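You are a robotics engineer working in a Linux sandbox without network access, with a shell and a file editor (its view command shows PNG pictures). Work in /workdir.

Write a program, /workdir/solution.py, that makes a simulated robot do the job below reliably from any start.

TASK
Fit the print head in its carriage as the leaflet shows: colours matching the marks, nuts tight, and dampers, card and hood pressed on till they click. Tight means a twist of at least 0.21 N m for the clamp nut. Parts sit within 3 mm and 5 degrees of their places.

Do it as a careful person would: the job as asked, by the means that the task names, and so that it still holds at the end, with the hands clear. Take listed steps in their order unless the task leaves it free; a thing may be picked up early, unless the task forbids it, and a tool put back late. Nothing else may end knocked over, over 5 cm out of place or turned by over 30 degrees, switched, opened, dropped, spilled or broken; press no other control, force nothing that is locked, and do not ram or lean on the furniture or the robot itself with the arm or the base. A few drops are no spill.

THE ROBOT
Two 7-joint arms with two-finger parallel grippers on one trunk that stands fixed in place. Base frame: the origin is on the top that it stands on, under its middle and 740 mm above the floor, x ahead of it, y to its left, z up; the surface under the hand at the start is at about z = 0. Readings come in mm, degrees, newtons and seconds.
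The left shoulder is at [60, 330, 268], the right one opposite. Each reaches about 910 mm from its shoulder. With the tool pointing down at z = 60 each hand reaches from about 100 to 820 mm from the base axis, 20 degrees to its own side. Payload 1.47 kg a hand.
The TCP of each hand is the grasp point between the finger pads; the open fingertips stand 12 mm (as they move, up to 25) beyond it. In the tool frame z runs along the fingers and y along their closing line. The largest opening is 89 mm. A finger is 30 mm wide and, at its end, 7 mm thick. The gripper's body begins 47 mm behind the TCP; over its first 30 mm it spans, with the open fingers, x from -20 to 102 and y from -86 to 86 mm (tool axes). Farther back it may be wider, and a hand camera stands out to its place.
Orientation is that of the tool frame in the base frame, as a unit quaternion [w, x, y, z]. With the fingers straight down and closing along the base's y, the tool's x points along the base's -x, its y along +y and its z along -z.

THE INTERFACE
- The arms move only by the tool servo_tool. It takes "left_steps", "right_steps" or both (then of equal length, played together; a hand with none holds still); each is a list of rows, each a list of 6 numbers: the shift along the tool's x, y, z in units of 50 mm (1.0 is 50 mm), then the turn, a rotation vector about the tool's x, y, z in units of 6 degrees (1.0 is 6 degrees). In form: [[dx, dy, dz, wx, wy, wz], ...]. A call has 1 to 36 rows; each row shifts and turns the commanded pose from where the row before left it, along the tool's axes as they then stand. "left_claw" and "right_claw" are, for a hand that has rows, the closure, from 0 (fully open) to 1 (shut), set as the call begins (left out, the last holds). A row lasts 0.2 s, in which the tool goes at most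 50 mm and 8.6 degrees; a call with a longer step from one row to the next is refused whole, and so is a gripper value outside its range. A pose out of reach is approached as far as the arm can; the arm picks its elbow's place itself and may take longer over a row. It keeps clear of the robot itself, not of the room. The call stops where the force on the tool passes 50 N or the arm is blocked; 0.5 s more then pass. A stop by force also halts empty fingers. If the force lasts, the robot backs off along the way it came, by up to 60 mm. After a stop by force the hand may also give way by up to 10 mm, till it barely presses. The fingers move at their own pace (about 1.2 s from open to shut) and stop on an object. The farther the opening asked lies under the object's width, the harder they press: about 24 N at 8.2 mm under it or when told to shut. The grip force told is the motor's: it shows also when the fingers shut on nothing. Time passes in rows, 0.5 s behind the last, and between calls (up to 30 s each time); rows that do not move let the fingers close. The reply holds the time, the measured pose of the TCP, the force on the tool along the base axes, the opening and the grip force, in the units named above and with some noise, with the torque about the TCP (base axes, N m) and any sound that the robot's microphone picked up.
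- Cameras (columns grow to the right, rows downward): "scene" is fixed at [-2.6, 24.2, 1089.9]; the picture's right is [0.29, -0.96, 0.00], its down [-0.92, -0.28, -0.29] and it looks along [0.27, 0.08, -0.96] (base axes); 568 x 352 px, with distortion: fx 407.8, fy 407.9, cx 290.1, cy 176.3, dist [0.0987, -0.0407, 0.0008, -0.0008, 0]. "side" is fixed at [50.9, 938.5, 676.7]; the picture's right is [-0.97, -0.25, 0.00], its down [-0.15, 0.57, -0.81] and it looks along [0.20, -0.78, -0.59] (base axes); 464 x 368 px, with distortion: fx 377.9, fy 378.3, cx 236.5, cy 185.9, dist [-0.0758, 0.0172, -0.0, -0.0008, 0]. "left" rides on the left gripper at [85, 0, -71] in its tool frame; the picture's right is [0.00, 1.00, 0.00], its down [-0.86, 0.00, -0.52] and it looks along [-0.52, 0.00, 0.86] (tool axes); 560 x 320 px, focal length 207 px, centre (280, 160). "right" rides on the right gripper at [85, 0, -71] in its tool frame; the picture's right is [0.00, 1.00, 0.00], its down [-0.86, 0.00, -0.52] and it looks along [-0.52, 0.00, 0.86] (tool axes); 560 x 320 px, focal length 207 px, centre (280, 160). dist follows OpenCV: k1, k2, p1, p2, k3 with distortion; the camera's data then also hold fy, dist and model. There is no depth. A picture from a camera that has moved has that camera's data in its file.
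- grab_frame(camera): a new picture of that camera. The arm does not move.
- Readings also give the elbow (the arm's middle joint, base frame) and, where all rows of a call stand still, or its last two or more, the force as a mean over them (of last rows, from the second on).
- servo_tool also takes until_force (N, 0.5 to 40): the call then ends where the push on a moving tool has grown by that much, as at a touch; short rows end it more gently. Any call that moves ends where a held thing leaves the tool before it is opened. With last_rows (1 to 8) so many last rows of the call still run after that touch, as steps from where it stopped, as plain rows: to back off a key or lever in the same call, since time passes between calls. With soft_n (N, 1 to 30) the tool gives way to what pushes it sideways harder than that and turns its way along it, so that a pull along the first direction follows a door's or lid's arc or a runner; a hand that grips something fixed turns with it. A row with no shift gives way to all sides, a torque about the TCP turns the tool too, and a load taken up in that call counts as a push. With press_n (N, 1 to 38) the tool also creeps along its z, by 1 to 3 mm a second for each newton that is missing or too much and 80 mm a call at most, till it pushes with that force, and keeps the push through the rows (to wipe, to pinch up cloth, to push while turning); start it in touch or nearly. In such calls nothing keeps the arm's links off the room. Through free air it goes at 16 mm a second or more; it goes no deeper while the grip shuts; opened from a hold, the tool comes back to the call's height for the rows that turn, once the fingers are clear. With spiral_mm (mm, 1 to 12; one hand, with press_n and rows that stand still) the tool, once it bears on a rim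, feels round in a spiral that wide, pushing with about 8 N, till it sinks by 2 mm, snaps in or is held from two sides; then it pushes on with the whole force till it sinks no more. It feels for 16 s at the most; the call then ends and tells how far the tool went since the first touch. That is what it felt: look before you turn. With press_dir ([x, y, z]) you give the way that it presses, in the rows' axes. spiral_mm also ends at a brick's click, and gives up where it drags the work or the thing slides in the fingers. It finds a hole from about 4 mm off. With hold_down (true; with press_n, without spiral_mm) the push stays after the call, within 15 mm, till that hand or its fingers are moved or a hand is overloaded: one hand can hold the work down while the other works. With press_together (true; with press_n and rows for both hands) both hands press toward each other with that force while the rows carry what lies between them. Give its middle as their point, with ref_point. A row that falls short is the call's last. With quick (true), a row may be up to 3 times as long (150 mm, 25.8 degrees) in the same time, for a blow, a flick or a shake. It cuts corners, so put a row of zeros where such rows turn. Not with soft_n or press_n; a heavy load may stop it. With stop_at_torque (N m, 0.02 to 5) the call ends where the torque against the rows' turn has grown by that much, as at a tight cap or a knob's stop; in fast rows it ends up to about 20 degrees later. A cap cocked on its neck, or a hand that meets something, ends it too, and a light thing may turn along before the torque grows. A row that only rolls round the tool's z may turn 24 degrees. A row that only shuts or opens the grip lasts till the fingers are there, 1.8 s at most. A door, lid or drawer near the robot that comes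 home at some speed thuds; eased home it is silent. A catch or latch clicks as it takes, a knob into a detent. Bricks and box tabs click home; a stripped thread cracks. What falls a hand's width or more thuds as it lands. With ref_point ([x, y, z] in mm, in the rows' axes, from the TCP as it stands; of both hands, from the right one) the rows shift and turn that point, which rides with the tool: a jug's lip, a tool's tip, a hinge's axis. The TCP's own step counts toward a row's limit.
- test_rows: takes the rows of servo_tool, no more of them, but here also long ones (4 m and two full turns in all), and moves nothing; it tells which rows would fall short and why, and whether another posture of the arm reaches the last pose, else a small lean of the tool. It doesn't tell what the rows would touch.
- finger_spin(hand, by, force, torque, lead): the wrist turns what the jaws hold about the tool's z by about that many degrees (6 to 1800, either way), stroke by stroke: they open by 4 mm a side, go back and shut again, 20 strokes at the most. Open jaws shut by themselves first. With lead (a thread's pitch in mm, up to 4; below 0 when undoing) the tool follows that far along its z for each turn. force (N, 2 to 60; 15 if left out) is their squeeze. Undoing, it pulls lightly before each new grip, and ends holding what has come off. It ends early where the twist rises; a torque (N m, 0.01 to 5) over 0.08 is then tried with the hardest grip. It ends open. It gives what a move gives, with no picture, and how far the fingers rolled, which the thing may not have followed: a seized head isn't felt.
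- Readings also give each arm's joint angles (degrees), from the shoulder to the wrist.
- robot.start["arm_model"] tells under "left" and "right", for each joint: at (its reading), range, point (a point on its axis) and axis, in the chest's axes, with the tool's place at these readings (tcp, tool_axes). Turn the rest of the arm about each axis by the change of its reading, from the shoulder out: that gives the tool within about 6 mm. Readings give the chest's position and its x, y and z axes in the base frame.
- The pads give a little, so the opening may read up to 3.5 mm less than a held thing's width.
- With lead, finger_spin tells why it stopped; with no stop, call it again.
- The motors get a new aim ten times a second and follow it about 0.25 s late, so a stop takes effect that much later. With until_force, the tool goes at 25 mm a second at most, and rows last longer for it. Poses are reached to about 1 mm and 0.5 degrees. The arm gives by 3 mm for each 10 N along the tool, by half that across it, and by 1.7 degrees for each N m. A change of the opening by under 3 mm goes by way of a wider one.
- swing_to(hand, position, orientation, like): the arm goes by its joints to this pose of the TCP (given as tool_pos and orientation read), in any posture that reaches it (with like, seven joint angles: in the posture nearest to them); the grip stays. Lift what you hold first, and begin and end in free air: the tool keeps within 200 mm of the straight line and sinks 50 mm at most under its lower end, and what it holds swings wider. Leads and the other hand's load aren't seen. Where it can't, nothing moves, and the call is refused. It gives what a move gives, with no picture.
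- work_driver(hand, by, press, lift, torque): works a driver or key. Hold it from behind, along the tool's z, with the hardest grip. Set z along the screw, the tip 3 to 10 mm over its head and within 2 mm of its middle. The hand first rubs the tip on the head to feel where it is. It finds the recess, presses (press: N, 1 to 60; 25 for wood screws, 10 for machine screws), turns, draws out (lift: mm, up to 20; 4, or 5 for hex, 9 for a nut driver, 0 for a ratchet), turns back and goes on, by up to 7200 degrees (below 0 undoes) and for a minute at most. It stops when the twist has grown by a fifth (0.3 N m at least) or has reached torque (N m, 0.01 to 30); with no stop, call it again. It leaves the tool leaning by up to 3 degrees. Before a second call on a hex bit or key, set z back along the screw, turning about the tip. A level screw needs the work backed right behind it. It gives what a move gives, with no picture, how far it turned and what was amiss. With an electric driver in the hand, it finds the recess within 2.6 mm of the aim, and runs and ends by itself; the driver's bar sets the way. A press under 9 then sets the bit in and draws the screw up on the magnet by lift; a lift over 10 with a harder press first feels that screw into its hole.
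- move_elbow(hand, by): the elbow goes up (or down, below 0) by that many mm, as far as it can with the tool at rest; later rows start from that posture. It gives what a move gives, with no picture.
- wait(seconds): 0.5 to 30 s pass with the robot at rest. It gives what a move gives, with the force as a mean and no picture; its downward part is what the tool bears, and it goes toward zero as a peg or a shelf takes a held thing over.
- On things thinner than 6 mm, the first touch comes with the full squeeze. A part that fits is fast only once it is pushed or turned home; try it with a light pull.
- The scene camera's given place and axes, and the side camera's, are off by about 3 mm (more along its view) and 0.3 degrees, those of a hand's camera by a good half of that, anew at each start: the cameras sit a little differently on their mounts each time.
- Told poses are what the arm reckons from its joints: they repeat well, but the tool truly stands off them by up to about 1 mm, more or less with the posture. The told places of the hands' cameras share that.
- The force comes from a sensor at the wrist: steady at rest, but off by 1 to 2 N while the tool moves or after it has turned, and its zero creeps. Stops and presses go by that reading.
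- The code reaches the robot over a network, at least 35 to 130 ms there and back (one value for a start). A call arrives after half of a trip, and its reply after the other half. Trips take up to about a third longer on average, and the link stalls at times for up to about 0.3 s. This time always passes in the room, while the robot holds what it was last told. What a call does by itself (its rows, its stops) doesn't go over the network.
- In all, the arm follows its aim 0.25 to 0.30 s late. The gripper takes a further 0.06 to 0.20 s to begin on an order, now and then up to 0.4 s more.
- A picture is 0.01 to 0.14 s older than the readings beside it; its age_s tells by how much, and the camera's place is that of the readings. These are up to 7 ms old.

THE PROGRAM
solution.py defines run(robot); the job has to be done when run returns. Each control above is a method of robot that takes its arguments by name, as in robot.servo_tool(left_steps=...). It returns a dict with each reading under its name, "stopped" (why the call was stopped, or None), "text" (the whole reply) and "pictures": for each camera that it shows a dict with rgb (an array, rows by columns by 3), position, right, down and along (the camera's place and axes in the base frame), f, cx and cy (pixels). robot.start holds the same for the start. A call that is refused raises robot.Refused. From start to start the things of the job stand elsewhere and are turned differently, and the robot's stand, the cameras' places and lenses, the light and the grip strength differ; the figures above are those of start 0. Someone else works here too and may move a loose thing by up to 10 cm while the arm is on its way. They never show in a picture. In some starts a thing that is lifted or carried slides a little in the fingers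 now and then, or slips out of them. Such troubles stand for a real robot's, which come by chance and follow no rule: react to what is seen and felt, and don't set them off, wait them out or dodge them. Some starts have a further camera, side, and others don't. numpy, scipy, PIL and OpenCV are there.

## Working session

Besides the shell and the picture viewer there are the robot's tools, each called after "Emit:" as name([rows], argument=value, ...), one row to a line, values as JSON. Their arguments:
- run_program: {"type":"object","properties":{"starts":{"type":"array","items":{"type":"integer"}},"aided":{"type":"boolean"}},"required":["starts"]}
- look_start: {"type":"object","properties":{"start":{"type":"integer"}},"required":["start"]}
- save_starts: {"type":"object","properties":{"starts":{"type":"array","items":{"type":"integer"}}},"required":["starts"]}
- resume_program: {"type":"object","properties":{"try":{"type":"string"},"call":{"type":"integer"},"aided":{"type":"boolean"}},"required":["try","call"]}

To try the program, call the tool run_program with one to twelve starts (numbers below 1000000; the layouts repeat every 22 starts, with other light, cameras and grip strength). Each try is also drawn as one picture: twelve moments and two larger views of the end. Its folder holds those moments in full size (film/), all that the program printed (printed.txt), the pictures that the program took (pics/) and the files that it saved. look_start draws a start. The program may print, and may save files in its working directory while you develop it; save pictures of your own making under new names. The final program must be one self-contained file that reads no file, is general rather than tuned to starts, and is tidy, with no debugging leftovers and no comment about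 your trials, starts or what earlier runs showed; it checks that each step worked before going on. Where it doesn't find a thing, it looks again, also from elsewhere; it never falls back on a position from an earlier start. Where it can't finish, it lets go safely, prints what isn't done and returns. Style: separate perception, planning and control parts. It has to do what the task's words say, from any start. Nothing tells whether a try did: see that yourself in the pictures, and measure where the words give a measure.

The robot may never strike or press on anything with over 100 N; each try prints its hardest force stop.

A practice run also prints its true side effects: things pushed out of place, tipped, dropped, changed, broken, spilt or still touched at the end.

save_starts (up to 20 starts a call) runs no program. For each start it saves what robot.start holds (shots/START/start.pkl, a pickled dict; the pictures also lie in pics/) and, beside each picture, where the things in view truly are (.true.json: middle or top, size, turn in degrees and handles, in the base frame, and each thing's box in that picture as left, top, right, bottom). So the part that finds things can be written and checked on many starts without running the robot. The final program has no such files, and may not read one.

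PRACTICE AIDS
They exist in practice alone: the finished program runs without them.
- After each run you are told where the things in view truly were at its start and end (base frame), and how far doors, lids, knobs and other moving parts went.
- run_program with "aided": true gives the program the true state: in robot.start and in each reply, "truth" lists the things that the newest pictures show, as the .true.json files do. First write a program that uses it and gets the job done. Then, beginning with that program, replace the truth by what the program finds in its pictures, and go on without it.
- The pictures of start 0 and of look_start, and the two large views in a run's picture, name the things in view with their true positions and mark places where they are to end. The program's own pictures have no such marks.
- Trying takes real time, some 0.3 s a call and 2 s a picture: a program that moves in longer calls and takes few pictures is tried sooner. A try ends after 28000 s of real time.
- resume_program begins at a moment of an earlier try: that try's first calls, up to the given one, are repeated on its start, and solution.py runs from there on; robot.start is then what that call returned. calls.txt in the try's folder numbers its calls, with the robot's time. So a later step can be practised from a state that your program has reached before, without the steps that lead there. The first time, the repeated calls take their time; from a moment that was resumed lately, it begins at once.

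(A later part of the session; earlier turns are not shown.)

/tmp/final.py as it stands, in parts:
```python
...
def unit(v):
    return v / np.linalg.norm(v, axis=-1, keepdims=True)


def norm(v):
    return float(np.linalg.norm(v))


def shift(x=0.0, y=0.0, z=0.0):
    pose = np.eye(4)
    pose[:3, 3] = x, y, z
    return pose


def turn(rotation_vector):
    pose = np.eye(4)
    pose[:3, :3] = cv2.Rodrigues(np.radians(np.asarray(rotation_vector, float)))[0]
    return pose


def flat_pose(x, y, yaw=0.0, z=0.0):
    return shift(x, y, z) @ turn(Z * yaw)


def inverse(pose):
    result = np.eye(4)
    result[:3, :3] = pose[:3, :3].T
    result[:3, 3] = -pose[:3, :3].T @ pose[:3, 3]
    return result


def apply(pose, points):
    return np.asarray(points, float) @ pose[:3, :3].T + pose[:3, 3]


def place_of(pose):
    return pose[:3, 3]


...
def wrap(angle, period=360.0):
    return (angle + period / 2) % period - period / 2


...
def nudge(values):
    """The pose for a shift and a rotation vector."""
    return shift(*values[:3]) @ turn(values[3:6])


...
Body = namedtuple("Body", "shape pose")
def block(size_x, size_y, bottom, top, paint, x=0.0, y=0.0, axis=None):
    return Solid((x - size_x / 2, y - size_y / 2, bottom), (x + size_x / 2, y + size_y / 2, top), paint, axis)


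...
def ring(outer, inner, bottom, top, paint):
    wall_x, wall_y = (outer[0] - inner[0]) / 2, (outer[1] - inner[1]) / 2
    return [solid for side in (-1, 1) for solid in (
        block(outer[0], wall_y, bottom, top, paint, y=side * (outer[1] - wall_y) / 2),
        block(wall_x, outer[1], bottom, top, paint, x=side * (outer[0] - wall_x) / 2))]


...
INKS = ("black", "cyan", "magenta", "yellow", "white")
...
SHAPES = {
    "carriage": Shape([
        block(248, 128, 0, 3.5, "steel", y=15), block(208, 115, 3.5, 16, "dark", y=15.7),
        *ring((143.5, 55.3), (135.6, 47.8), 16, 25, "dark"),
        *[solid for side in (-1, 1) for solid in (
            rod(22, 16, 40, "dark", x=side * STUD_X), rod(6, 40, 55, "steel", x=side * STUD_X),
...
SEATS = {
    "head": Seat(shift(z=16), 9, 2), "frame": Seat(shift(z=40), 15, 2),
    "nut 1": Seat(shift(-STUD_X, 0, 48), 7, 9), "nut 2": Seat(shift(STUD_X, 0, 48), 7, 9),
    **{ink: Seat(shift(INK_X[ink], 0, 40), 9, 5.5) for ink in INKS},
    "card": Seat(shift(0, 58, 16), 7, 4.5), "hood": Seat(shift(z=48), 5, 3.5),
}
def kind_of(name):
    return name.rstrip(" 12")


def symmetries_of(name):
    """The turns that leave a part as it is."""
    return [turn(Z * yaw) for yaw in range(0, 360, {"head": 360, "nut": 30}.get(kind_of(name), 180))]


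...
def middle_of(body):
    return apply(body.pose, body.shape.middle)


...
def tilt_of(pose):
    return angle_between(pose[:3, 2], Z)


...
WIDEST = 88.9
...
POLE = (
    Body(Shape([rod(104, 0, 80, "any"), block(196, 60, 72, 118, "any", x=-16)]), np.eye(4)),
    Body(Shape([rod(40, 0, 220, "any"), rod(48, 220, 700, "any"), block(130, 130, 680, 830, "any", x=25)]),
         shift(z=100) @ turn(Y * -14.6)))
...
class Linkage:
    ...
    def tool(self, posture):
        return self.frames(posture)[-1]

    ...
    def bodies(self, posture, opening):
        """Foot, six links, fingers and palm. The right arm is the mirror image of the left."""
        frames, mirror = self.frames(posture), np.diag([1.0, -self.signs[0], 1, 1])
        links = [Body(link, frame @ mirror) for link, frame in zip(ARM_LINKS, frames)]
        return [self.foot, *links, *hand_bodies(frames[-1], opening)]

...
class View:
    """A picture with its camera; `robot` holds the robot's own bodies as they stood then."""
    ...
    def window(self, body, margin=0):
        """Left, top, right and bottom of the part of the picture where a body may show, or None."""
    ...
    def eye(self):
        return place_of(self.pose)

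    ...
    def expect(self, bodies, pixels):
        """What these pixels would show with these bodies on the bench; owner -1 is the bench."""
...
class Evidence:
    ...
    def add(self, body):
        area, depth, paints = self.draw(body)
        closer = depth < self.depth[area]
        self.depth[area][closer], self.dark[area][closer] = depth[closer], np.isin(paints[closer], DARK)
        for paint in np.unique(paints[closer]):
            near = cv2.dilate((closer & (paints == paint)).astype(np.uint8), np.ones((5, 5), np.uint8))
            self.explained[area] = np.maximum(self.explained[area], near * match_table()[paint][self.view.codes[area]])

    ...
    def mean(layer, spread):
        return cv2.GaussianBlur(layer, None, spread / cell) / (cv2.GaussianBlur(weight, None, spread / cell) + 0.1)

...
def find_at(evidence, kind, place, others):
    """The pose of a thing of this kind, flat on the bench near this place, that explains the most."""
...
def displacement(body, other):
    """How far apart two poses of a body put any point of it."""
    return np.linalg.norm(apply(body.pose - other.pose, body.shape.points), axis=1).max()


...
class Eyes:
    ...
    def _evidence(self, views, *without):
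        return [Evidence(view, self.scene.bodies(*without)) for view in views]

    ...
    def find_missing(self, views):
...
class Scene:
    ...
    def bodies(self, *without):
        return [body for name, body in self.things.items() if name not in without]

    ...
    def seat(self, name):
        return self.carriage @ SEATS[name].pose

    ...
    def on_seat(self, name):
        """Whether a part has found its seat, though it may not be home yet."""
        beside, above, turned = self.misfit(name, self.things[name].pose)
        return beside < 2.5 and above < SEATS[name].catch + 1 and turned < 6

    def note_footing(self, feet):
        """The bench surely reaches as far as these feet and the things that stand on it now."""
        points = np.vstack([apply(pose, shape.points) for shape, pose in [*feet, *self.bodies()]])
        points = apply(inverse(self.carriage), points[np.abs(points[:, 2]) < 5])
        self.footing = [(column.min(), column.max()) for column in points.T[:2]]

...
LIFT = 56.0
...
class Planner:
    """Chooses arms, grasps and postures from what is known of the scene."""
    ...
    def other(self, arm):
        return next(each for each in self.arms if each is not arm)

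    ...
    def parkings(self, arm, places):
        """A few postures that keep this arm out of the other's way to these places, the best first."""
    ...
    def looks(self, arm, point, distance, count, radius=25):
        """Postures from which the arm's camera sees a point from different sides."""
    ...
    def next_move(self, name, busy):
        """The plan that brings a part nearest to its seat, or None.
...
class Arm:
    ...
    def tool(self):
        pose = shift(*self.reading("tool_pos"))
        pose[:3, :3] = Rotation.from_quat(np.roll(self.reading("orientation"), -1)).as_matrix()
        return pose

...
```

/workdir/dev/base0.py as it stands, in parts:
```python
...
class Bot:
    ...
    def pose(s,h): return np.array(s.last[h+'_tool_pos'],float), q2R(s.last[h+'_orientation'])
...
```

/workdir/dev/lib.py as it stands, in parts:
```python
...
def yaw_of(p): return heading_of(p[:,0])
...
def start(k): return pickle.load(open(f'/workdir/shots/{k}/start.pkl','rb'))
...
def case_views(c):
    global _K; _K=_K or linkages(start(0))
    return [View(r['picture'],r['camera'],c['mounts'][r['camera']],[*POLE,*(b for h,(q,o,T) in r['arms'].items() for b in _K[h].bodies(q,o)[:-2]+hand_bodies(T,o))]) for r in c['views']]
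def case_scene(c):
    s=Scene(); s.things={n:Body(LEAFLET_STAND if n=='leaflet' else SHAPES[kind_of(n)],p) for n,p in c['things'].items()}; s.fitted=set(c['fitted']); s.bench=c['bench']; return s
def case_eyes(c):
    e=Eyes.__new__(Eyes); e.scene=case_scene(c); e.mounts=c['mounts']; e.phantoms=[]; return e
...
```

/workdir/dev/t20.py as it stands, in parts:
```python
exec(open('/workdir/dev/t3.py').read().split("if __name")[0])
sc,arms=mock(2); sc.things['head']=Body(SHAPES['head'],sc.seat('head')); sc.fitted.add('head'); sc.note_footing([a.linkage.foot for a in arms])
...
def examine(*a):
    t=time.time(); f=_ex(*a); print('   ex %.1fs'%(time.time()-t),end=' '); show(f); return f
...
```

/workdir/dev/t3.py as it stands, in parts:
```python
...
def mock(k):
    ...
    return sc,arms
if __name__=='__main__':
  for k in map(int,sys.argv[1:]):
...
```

```bash
cd /workdir; export OMP_NUM_THREADS=1 OPENBLAS_NUM_THREADS=1; grep -h "left the" -B2 runs/01[3-6]*/trace.txt | grep "left the" | grep "#" | cut -c1-150; echo; for f in runs/01[3-6]*/trace.txt; do awk -v f=$f '/left the (tool|fingers)/&&/!!/{w=1} /= examine/{l=$0} w&&/next_move/{print substr(f,6,12), l, $0; w=0}' $f; done | cut -c1-220
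cat > dev/drops.py <<'E'
# rest poses of dropped parts, from a small physics model built of the program's own shapes
exec(open('/workdir/dev/t3.py').read().split("if __name")[0]); import mujoco
def q(T): return ' '.join(map(str,np.roll(Rotation.from_matrix(T[:3,:3]).as_quat(),1)))
def v3(a): return ' '.join(str(x/1000) for x in a)
def geoms(sh,kind):
    S=sh.solids
    if kind=='hood': S=[*ring((121.5,49.5),(115.2,43.2),0,35,'any'),block(121.5,49.5,35,37.7,'any')]
    if kind=='frame': S=S[:8]+[s._replace(low=np.add(s.low,(x,0,0)),high=np.add(s.high,(x,0,0))) for x in(-85,85) for s in ring((28,28),(8,8),0,7.5,'any')]+[block(5,28,0,7.5,'any',x=x) for x in(-68.5,68.5)]
    o=''
    for s in S:
        h=np.subtract(s.high,s.low)/2; c=np.add(s.high,s.low)/2
        if h.min()<.2 or s.paint=='label': continue
        o+=f'<geom type="box" size="{v3(h)}" pos="{v3(c)}"/>' if s.axis is None else f'<geom type="cylinder" size="{v3(h[::2])}" pos="{v3(c)}"/>'
    return o
def drop(seed):
    R=np.random.default_rng(seed); k=int(R.integers(22)); sc,_=mock(k); names=list(SEATS); n=['head','frame','nut 1','nut 2',INKS[R.integers(5)],INKS[R.integers(5)],'card','hood'][seed%8]
    for m in names[:names.index(n)]: sc.things[m]=Body(SHAPES[kind_of(m)],sc.seat(m)); sc.fitted.add(m)
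    a,b=flat_pose(*place_of(sc.things[n].pose)[:2],yaw_of(sc.things[n].pose)),sc.seat(n); f=R.uniform(.3,1) if R.random()<.5 else R.uniform(.8,1); way=place_of(b)-place_of(a)
    dy=wrap(yaw_of(b)-yaw_of(a),180); T=shift(*place_of(a)+way*f+Z*LIFT)@turn(Z*(yaw_of(b)-dy*(1-f)))@turn(R.normal(0,5,3)); vel=unit(way)*R.uniform(100,300)*min(1,2*(1-f)**.5)
    xml='<mujoco><option timestep="0.001" cone="elliptic"/><default><geom friction="0.6 0.005 0.0003" condim="6" solref="0.004 0.8"/></default><worldbody><geom type="plane" size="2 2 1"/>'
    for m,(sh,P) in sc.things.items():
        if m not in(n,): xml+=f'<body pos="{v3(place_of(P))}" quat="{q(P)}">{geoms(sh,m)}</body>'
    xml+=f'<body name="x" pos="{v3(place_of(T))}" quat="{q(T)}"><freejoint/>{geoms(sc.things[n].shape,n)}</body></worldbody></mujoco>'
    M=mujoco.MjModel.from_xml_string(xml); D=mujoco.MjData(M); D.qvel[:3]=vel/1000; D.qvel[3:]=R.normal(0,1.5,3); mujoco.mj_step(M,D,2500)
    P=shift(*D.qpos[:3]*1000); P[:3,:3]=Rotation.from_quat(np.roll(D.qpos[3:],-1)).as_matrix(); sc.things[n]=Body(sc.things[n].shape,P)
    return dict(seed=seed,k=k,name=n,things={m:b.pose for m,b in sc.things.items()},fitted=sc.fitted,bench=sc.bench,last=place_of(T))
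if __name__=='__main__':
    C=[drop(s) for s in range(320)]; pickle.dump(C,open('/workdir/dev/drops.pkl','wb'))
    for g in ('head','frame','nut','damper','card','hood'):
        print(g,sorted(Counter(int(round(tilt_of(c['things'][c['name']])/15)*15) for c in C if (c['name'] in INKS if g=='damper' else kind_of(c['name'])==g)).items()))
E
time python3 dev/drops.py
```

```text
 #350 swing l  t820 p(340.2,171.1,137.5) F(0.1,-0.1,0.1) op0.0 q(29,-21,1,154,0,47,120) stopped (left hand): the held thing left the tool; cm
 #351 servo l {'until_force': 15.0} t821 p(340.2,171.1,137.3) F(0.0,0.0,-0.1) op0.0  stopped in row 1 (left hand): the held thing left the tool; cm
 #81 swing l  t141 p(393.5,344.2,100.6) F(0.2,0.6,0.4) op11.1 q(7,-14,-10,155,-2,39,-108) OFF(22,-24,-1,160,-1,44,-68) stopped (left hand): the held t
 #107 swing l  t180 p(339.5,220.0,118.7) F(0.0,-0.4,0.1) op0.0 q(24,-24,-3,160,-2,44,113) stopped (left hand): the held thing left the tool; cm
 #83 swing l  t130 p(325.3,197.9,118.7) F(-0.1,0.1,0.3) op1.3 q(28,-25,-1,160,-0,44,72) stopped (left hand): the held thing left the tool; cm
 #232 swing r  t670 p(288.2,-36.6,114.8) F(0.6,0.8,0.6) op0.0 q(72,-9,-20,147,-7,41,-46) OFF(60,36,3,80,-2,63,-72) stopped (right hand): the held thin
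 #210 servo r {'until_force': 15.0} t612 p(165.8,20.0,88.0) F(0.1,-0.2,0.1) op0.0  stopped in row 12 (right hand): the held thing left the tool; cm
 #387 swing r  t890 p(174.7,5.6,279.8) F(-1.1,-2.5,-3.6) op0.0 q(72,-23,-1,131,0,73,-94) OFF(56,16,-3,115,1,49,8) heard: thud stopped (right hand): th
 #267 swing r  t730 p(482.8,-180.5,161.7) F(0.1,-0.4,-1.0) op0.0 q(18,0,2,128,0,51,33) OFF(22,-14,2,148,1,46,68) heard: thud stopped (right hand): the

014_start54/   = examine white (482.9,241.4,7.0)y173.6t90.0 L0.66 S0.57 M0.58   = next_move white plan[white right c7.0 lean0/0 g(-18.9,0.0,18.0) op46/42] [4s]
014_start60/   = examine frame (398.9,375.4,26.0)y66.5t11.5 L0.92 S0.72 M0.68   = next_move frame plan[frame left c5.1 lean12/0 g(0.0,0.0,22.8) op72/68] 
014_start60/   = examine frame (424.5,290.7,15.7)y100.8t20.4 L0.93 S0.59 M0.59   = next_move frame plan[frame left c14.5 lean20/0 g(86.5,0.0,26.0) op44/40] 
015_start107   = examine frame (464.1,214.5,16.2)y63.2t21.2 L0.93 S0.58 M0.59   = next_move frame plan[frame left c14.1 lean21/0 g(86.5,0.0,26.0) op44/40] 
015_start107   = examine black (270.7,-58.8,19.9)y11.6t0.0 L0.80 S0.80 M0.73   = next_move black plan[black right c3.1 lean0/0 g(0.0,0.0,45.0) op30/26] 
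015_start99/   = examine cyan (164.0,28.6,19.9)y-124.7t0.0 L0.77 S0.82 M0.74   = next_move cyan plan[cyan right c5.8 lean0/0 g(5.0,0.0,41.7) op46/42] [3s]
015_start99/   = examine card (108.2,-70.9,22.8)y-137.1t0.0 L0.60 S0.77 M0.71   = next_move card plan[card right c7.1 lean0/0 g(0.0,0.0,49.6) op66/62] 
016_start108   = examine yellow (626.1,-205.3,19.9)y37.5t0.0 L0.83 S0.64 M0.63   = next_move yellow plan[yellow right c4.6 lean0/0 g(5.0,0.0,41.7) op46/42] [3s]
head [(0, 12), (15, 11), (30, 6), (45, 3), (90, 5), (150, 3)]
frame [(0, 13), (15, 7), (30, 14), (45, 5), (135, 1)]
nut [(0, 15), (60, 25), (90, 22), (150, 1), (165, 1), (180, 16)]
damper [(0, 8), (15, 4), (30, 5), (45, 11), (60, 6), (75, 13), (90, 30), (105, 1), (120, 1), (180, 1)]
card [(0, 8), (30, 3), (45, 3), (60, 3), (75, 1), (90, 11), (105, 3), (120, 8)]
hood [(0, 8), (15, 8), (30, 2), (45, 2), (60, 6), (90, 3), (165, 1), (180, 10)]
real	0m18.344s
user	0m17.597s
sys	0m0.229s
```

```bash
cd /workdir; export OMP_NUM_THREADS=1 OPENBLAS_NUM_THREADS=1; cat > dev/dplan.py <<'E'
# planner on dropped parts, with perfect eyes.  usage: dplan.py part/parts [seeds]
exec(open('/workdir/dev/t3.py').read().split("if __name")[0])
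CASES=pickle.load(open('/workdir/dev/drops.pkl','rb'))
def dscene(c):
    sc,arms=mock(c['k']); sc.note_footing([a.linkage.foot for a in arms]); s=case_scene(c); s.footing=sc.footing; return s,arms
def dplanner(c):
    sc,arms=dscene(c); P=Planner(sc,arms); m=middle_of(sc.things[c['name']])
    busy=min(arms,key=lambda a:abs(norm((a.linkage.shoulder-m)[:2])-380)); o=P.other(busy); o.posture=P.parkings(o,[m,place_of(sc.carriage)])[0]; return sc,P,busy
def chosen():
    i,n=map(int,sys.argv[1].split('/')); a=sys.argv[2:]
    return [c for c in CASES if not a or str(c['seed']) in a or kind_of(c['name']) in a][i::n]
def where(c):
    sc=case_scene(c); b=sc.things[c['name']]; return f"{c['seed']} k{c['k']} {c['name']} {apply(inverse(sc.carriage),middle_of(b)).round().astype(int).tolist()} up{b.pose[2,:3].round(1).tolist()}"
if __name__=='__main__':
  for c in chosen():
    sc,P,busy=dplanner(c); n=c['name']; out=[]; t=time.process_time()
    for i in range(5):
        p=P.next_move(n,busy)
        if p is None: out.append('FAIL'); break
        busy=p.arm; P.other(busy).posture=p.parking; busy.posture=p.put.posture; sc.things[p.name]=Body(sc.things[p.name].shape,p.target); out.append(f'{p.name[:2]}{p.cost:.0f}')
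        if sc.on_seat(n): break
    else: out.append('FAIL-loop')
    print(where(c),*out,f'{time.process_time()-t:.0f}s',flush=True)
E
cat > dev/par.sh <<'E'
cd /workdir; export OMP_NUM_THREADS=1 OPENBLAS_NUM_THREADS=1; s=$1; o=$2; shift; shift
(python3 dev/$s.py 0/2 "$@" > /tmp/p1.txt 2>&1 & python3 dev/$s.py 1/2 "$@" > /tmp/p2.txt 2>&1; wait); cat /tmp/p1.txt /tmp/p2.txt | sort -n > $o
E
time sh dev/par.sh dplan /tmp/dplan0.txt $(seq 0 159); grep -c FAIL /tmp/dplan0.txt; grep FAIL /tmp/dplan0.txt | sort -k3,3
```

```text
23
145 k11 frame [10, -45, 25] up[-0.0, 0.7, 0.7] FAIL 1s
33 k19 frame [-37, 25, 44] up[-0.0, -0.8, 0.6] FAIL 6s
41 k14 frame [-4, -62, 36] up[0.0, 0.7, -0.7] ca25 cy3 wh3 FAIL 36s
112 k4 head [-22, -71, 22] up[-0.0, 1.0, -0.0] FAIL 1s
32 k19 head [-32, -101, 22] up[0.0, 1.0, -0.0] nu8 FAIL 11s
80 k19 head [-22, -72, 22] up[0.0, 1.0, -0.0] FAIL 1s
127 k11 hood [-2, 31, 78] up[0.0, -0.9, 0.5] FAIL 13s
159 k19 hood [-78, 154, 25] up[0.0, -1.0, -0.0] FAIL 1s
31 k12 hood [-29, 32, 78] up[0.0, -0.9, 0.5] FAIL 8s
87 k13 hood [-82, -86, 25] up[0.0, 1.0, -0.0] FAIL 1s
68 k10 magenta [-16, 48, 27] up[0.9, -0.3, 0.0] FAIL 7s
106 k12 nut 1 [62, 104, 10] up[0.0, -0.0, -1.0] nu6 FAIL 3s
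123 k0 nut 2 [194, 97, 10] up[-0.0, -0.0, -1.0] ma1 ca1 FAIL 7s
130 k15 nut 1 [-166, 39, 13] up[0.9, 0.4, 0.0] FAIL 2s
18 k19 nut 1 [14, -108, 13] up[0.8, 0.6, 0.0] nu9 FAIL 13s
2 k18 nut 1 [-141, 8, 10] up[-0.0, -0.0, -1.0] FAIL 1s
26 k18 nut 1 [-138, 1, 11] up[-0.1, 0.0, -1.0] FAIL 1s
51 k8 nut 2 [75, -107, 12] up[-0.6, -0.6, 0.5] wh7 FAIL 20s
58 k11 nut 1 [-14, 104, 10] up[0.0, -0.0, -1.0] FAIL 2s
67 k17 nut 2 [134, -125, 13] up[0.7, 0.7, 0.0] FAIL 1s
75 k14 nut 2 [82, 36, 30] up[-0.4, 0.1, -0.9] FAIL 4s
98 k7 nut 1 [-71, -99, 10] up[-0.0, 0.0, -1.0] FAIL 1s
100 k16 white [32, 53, 23] up[1.0, 0.0, -0.0] FAIL 8s
real	7m11.700s
user	13m35.495s
sys	0m0.377s
```

```bash
cd /workdir; export OMP_NUM_THREADS=1 OPENBLAS_NUM_THREADS=1; mkdir -p /workdir/syn; cat > dev/drender.py <<'E'
exec(open('/workdir/dev/dplan.py').read().split("if __name__==")[0])
def render(c,sc,P,camera,R):
    p=dict(start(c['k'])['pictures'][camera]); p.pop('dist',0); A={a.name:a for a in P.arms}
    if camera in A:
        C=A[camera].linkage.tool(A[camera].posture)@shift(85,0,-71)@turn((-24.4,-24.4,87.56)); p.update(position=C[:3,3],right=C[:3,0],down=C[:3,1],along=C[:3,2])
    v=View(p,mount=nudge(R.normal(0,[.4,.4,.4,.05,.05,.05]))); px=np.stack(np.meshgrid(np.arange(v.size[0]),np.arange(v.size[1])),-1)
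    robot=[b for b in[*POLE,*(b for a in P.arms for b in a.linkage.bodies(a.posture,WIDEST))] if v.window(b)]
    B=[b for b in sc.bodies('leaflet') if v.window(b)]+robot
    im=v.expect(B,px.reshape(-1,2)).colour.reshape(*px.shape[:2],3); w=v.window(sc.things[c['name']],4)
    if w:
        s=px[w[1]:w[3],w[0]:w[2]]; im[w[1]:w[3],w[0]:w[2]]=np.mean([v.expect(B,s.reshape(-1,2)+d).colour for d in((.25,.25),(-.25,.25),(.25,-.25),(-.25,-.25))],0).reshape(*s.shape[:2],3)
    p['rgb']=np.clip(cv2.GaussianBlur(im*.85,None,.7)+R.normal(0,2.5,im.shape),0,255).astype(np.uint8)
    return dict(picture=p,camera=camera,arms={a.name:(a.posture,WIDEST,a.linkage.tool(a.posture)) for a in P.arms})
for c in chosen():
    sc,P,busy=dplanner(c); m=middle_of(sc.things[c['name']]); R=np.random.default_rng(c['seed']); out={}
    for key,pl,d,n,r in(('far',c['last']*(1,1,0),300,2,60),('near',m+R.normal(0,5,3),200,4,25)):
        out[key]=[]
        for q in P.looks(busy,pl,d,n,r): busy.posture=q; out[key].append(render(c,sc,P,busy.name,R))
        if key=='far': out[key].append(render(c,sc,P,'scene',R))
    pickle.dump(out,open(f"/workdir/syn/{c['seed']}.pkl",'wb'))
E
cat > dev/dsee.py <<'E'
exec(open('/workdir/dev/dplan.py').read().split("if __name__==")[0]); import os
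def err(n,a,b):
    if kind_of(n)=='nut': return max(norm(apply(a.pose-b.pose,Z*z)) for z in(0,19))
    return min(displacement(a,Body(b.shape,b.pose@s)) for s in symmetries_of(n))
for c in chosen():
    S=pickle.load(open(f"/workdir/syn/{c['seed']}.pkl",'rb')); c['mounts']={k:np.eye(4) for k in('left','right','scene')}; e=case_eyes(c); n=c['name']; true=e.scene.things.pop(n)
    far,near=(case_views({**c,'views':S[k]}) for k in('far','near')); t=time.process_time(); e.find_missing(far); o=[]; t1=time.process_time()
    if n not in e.scene.things or norm(middle_of(e.scene.things[n])-middle_of(true))>30:
        o.append('MISS' if n not in e.scene.things else 'WRONG'); e.scene.things[n]=find_at(e._evidence(far,n),kind_of(n),middle_of(true),e.scene.bodies(n)).body
    t2=time.process_time(); ok=e.examine(n,near[:int(os.environ.get('NV',4))]); d=ok and err(n,true,e.scene.things[n])
    print(where(c),*o,'LOST' if not ok else f"{'BAD' if d>3 else 'ok'} {d:.1f}",f'{t1-t:.0f}s {time.process_time()-t2:.0f}s',flush=True)
E
time sh dev/par.sh drender /tmp/dr.txt $(seq 0 159); cat /tmp/dr.txt | tail
```

```text
real	9m3.981s
user	15m21.352s
sys	1m20.881s
```

```bash
cd /workdir; time NV=2 sh dev/par.sh dsee /tmp/dsee0.txt $(seq 0 159); for w in MISS WRONG LOST BAD " ok"; do echo $w $(grep -c "$w" /tmp/dsee0.txt); done; grep "MISS\|WRONG\|LOST\|BAD" /tmp/dsee0.txt | sort -k3,3 | tr -d ' ,' | cut -c1-70 | head -0;  grep "MISS\|WRONG\|LOST\|BAD" /tmp/dsee0.txt | awk '{print $3}' | sort | uniq -c | tr '\n' ' '
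```

```text
MISS 28
WRONG 3
LOST 8
BAD 18
ok 134
      6 black       3 card      10 frame       8 head      11 hood       3 nut       3 white       1 yellow 
real	3m28.925s
user	6m24.191s
sys	0m2.984s
```

```bash
cd /workdir; md5sum solution.py dev/final_017.py; wc -l solution.py src/*; ls dev; cat dev/mk.sh
```

```text
e1274d283e601499dc325b426153eeea  solution.py
e1274d283e601499dc325b426153eeea  dev/final_017.py
  2199 solution.py
   109 src/00_head.py
   177 src/10_shape.py
    98 src/12_things.py
   123 src/14_robot.py
   276 src/20_view.py
   185 src/22_search.py
   186 src/24_examine.py
    74 src/26_scene.py
   174 src/30_space.py
   280 src/32_plan.py
   181 src/40_control.py
   205 src/42_hand.py
   131 src/50_job.py
  4398 total
aimerr.py
audit.py
base0.py
collect.py
dplan.py
drender.py
drops.pkl
drops.py
dsee.py
e1.py
e2.py
e3.py
e3v.py
e4.py
e5.py
ed.py
fake.py
final_017.py
fitshape.py
lay.py
lib.py
mc.py
mc.sh
meas.py
mk.sh
mont.py
nuttest.py
par.sh
pics.py
quick.py
ref2.py
ref3.py
refusals.py
replay.py
stat.py
t1.py
t2.py
t20.py
t21.py
t3.py
trace.py
white.py
x_keepout.py
x_press.py
cd /workdir; cat src/*.py > /tmp/final.py; cat /tmp/final.py "$@" > solution.py; python3 -m py_compile solution.py && wc -l solution.py
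```

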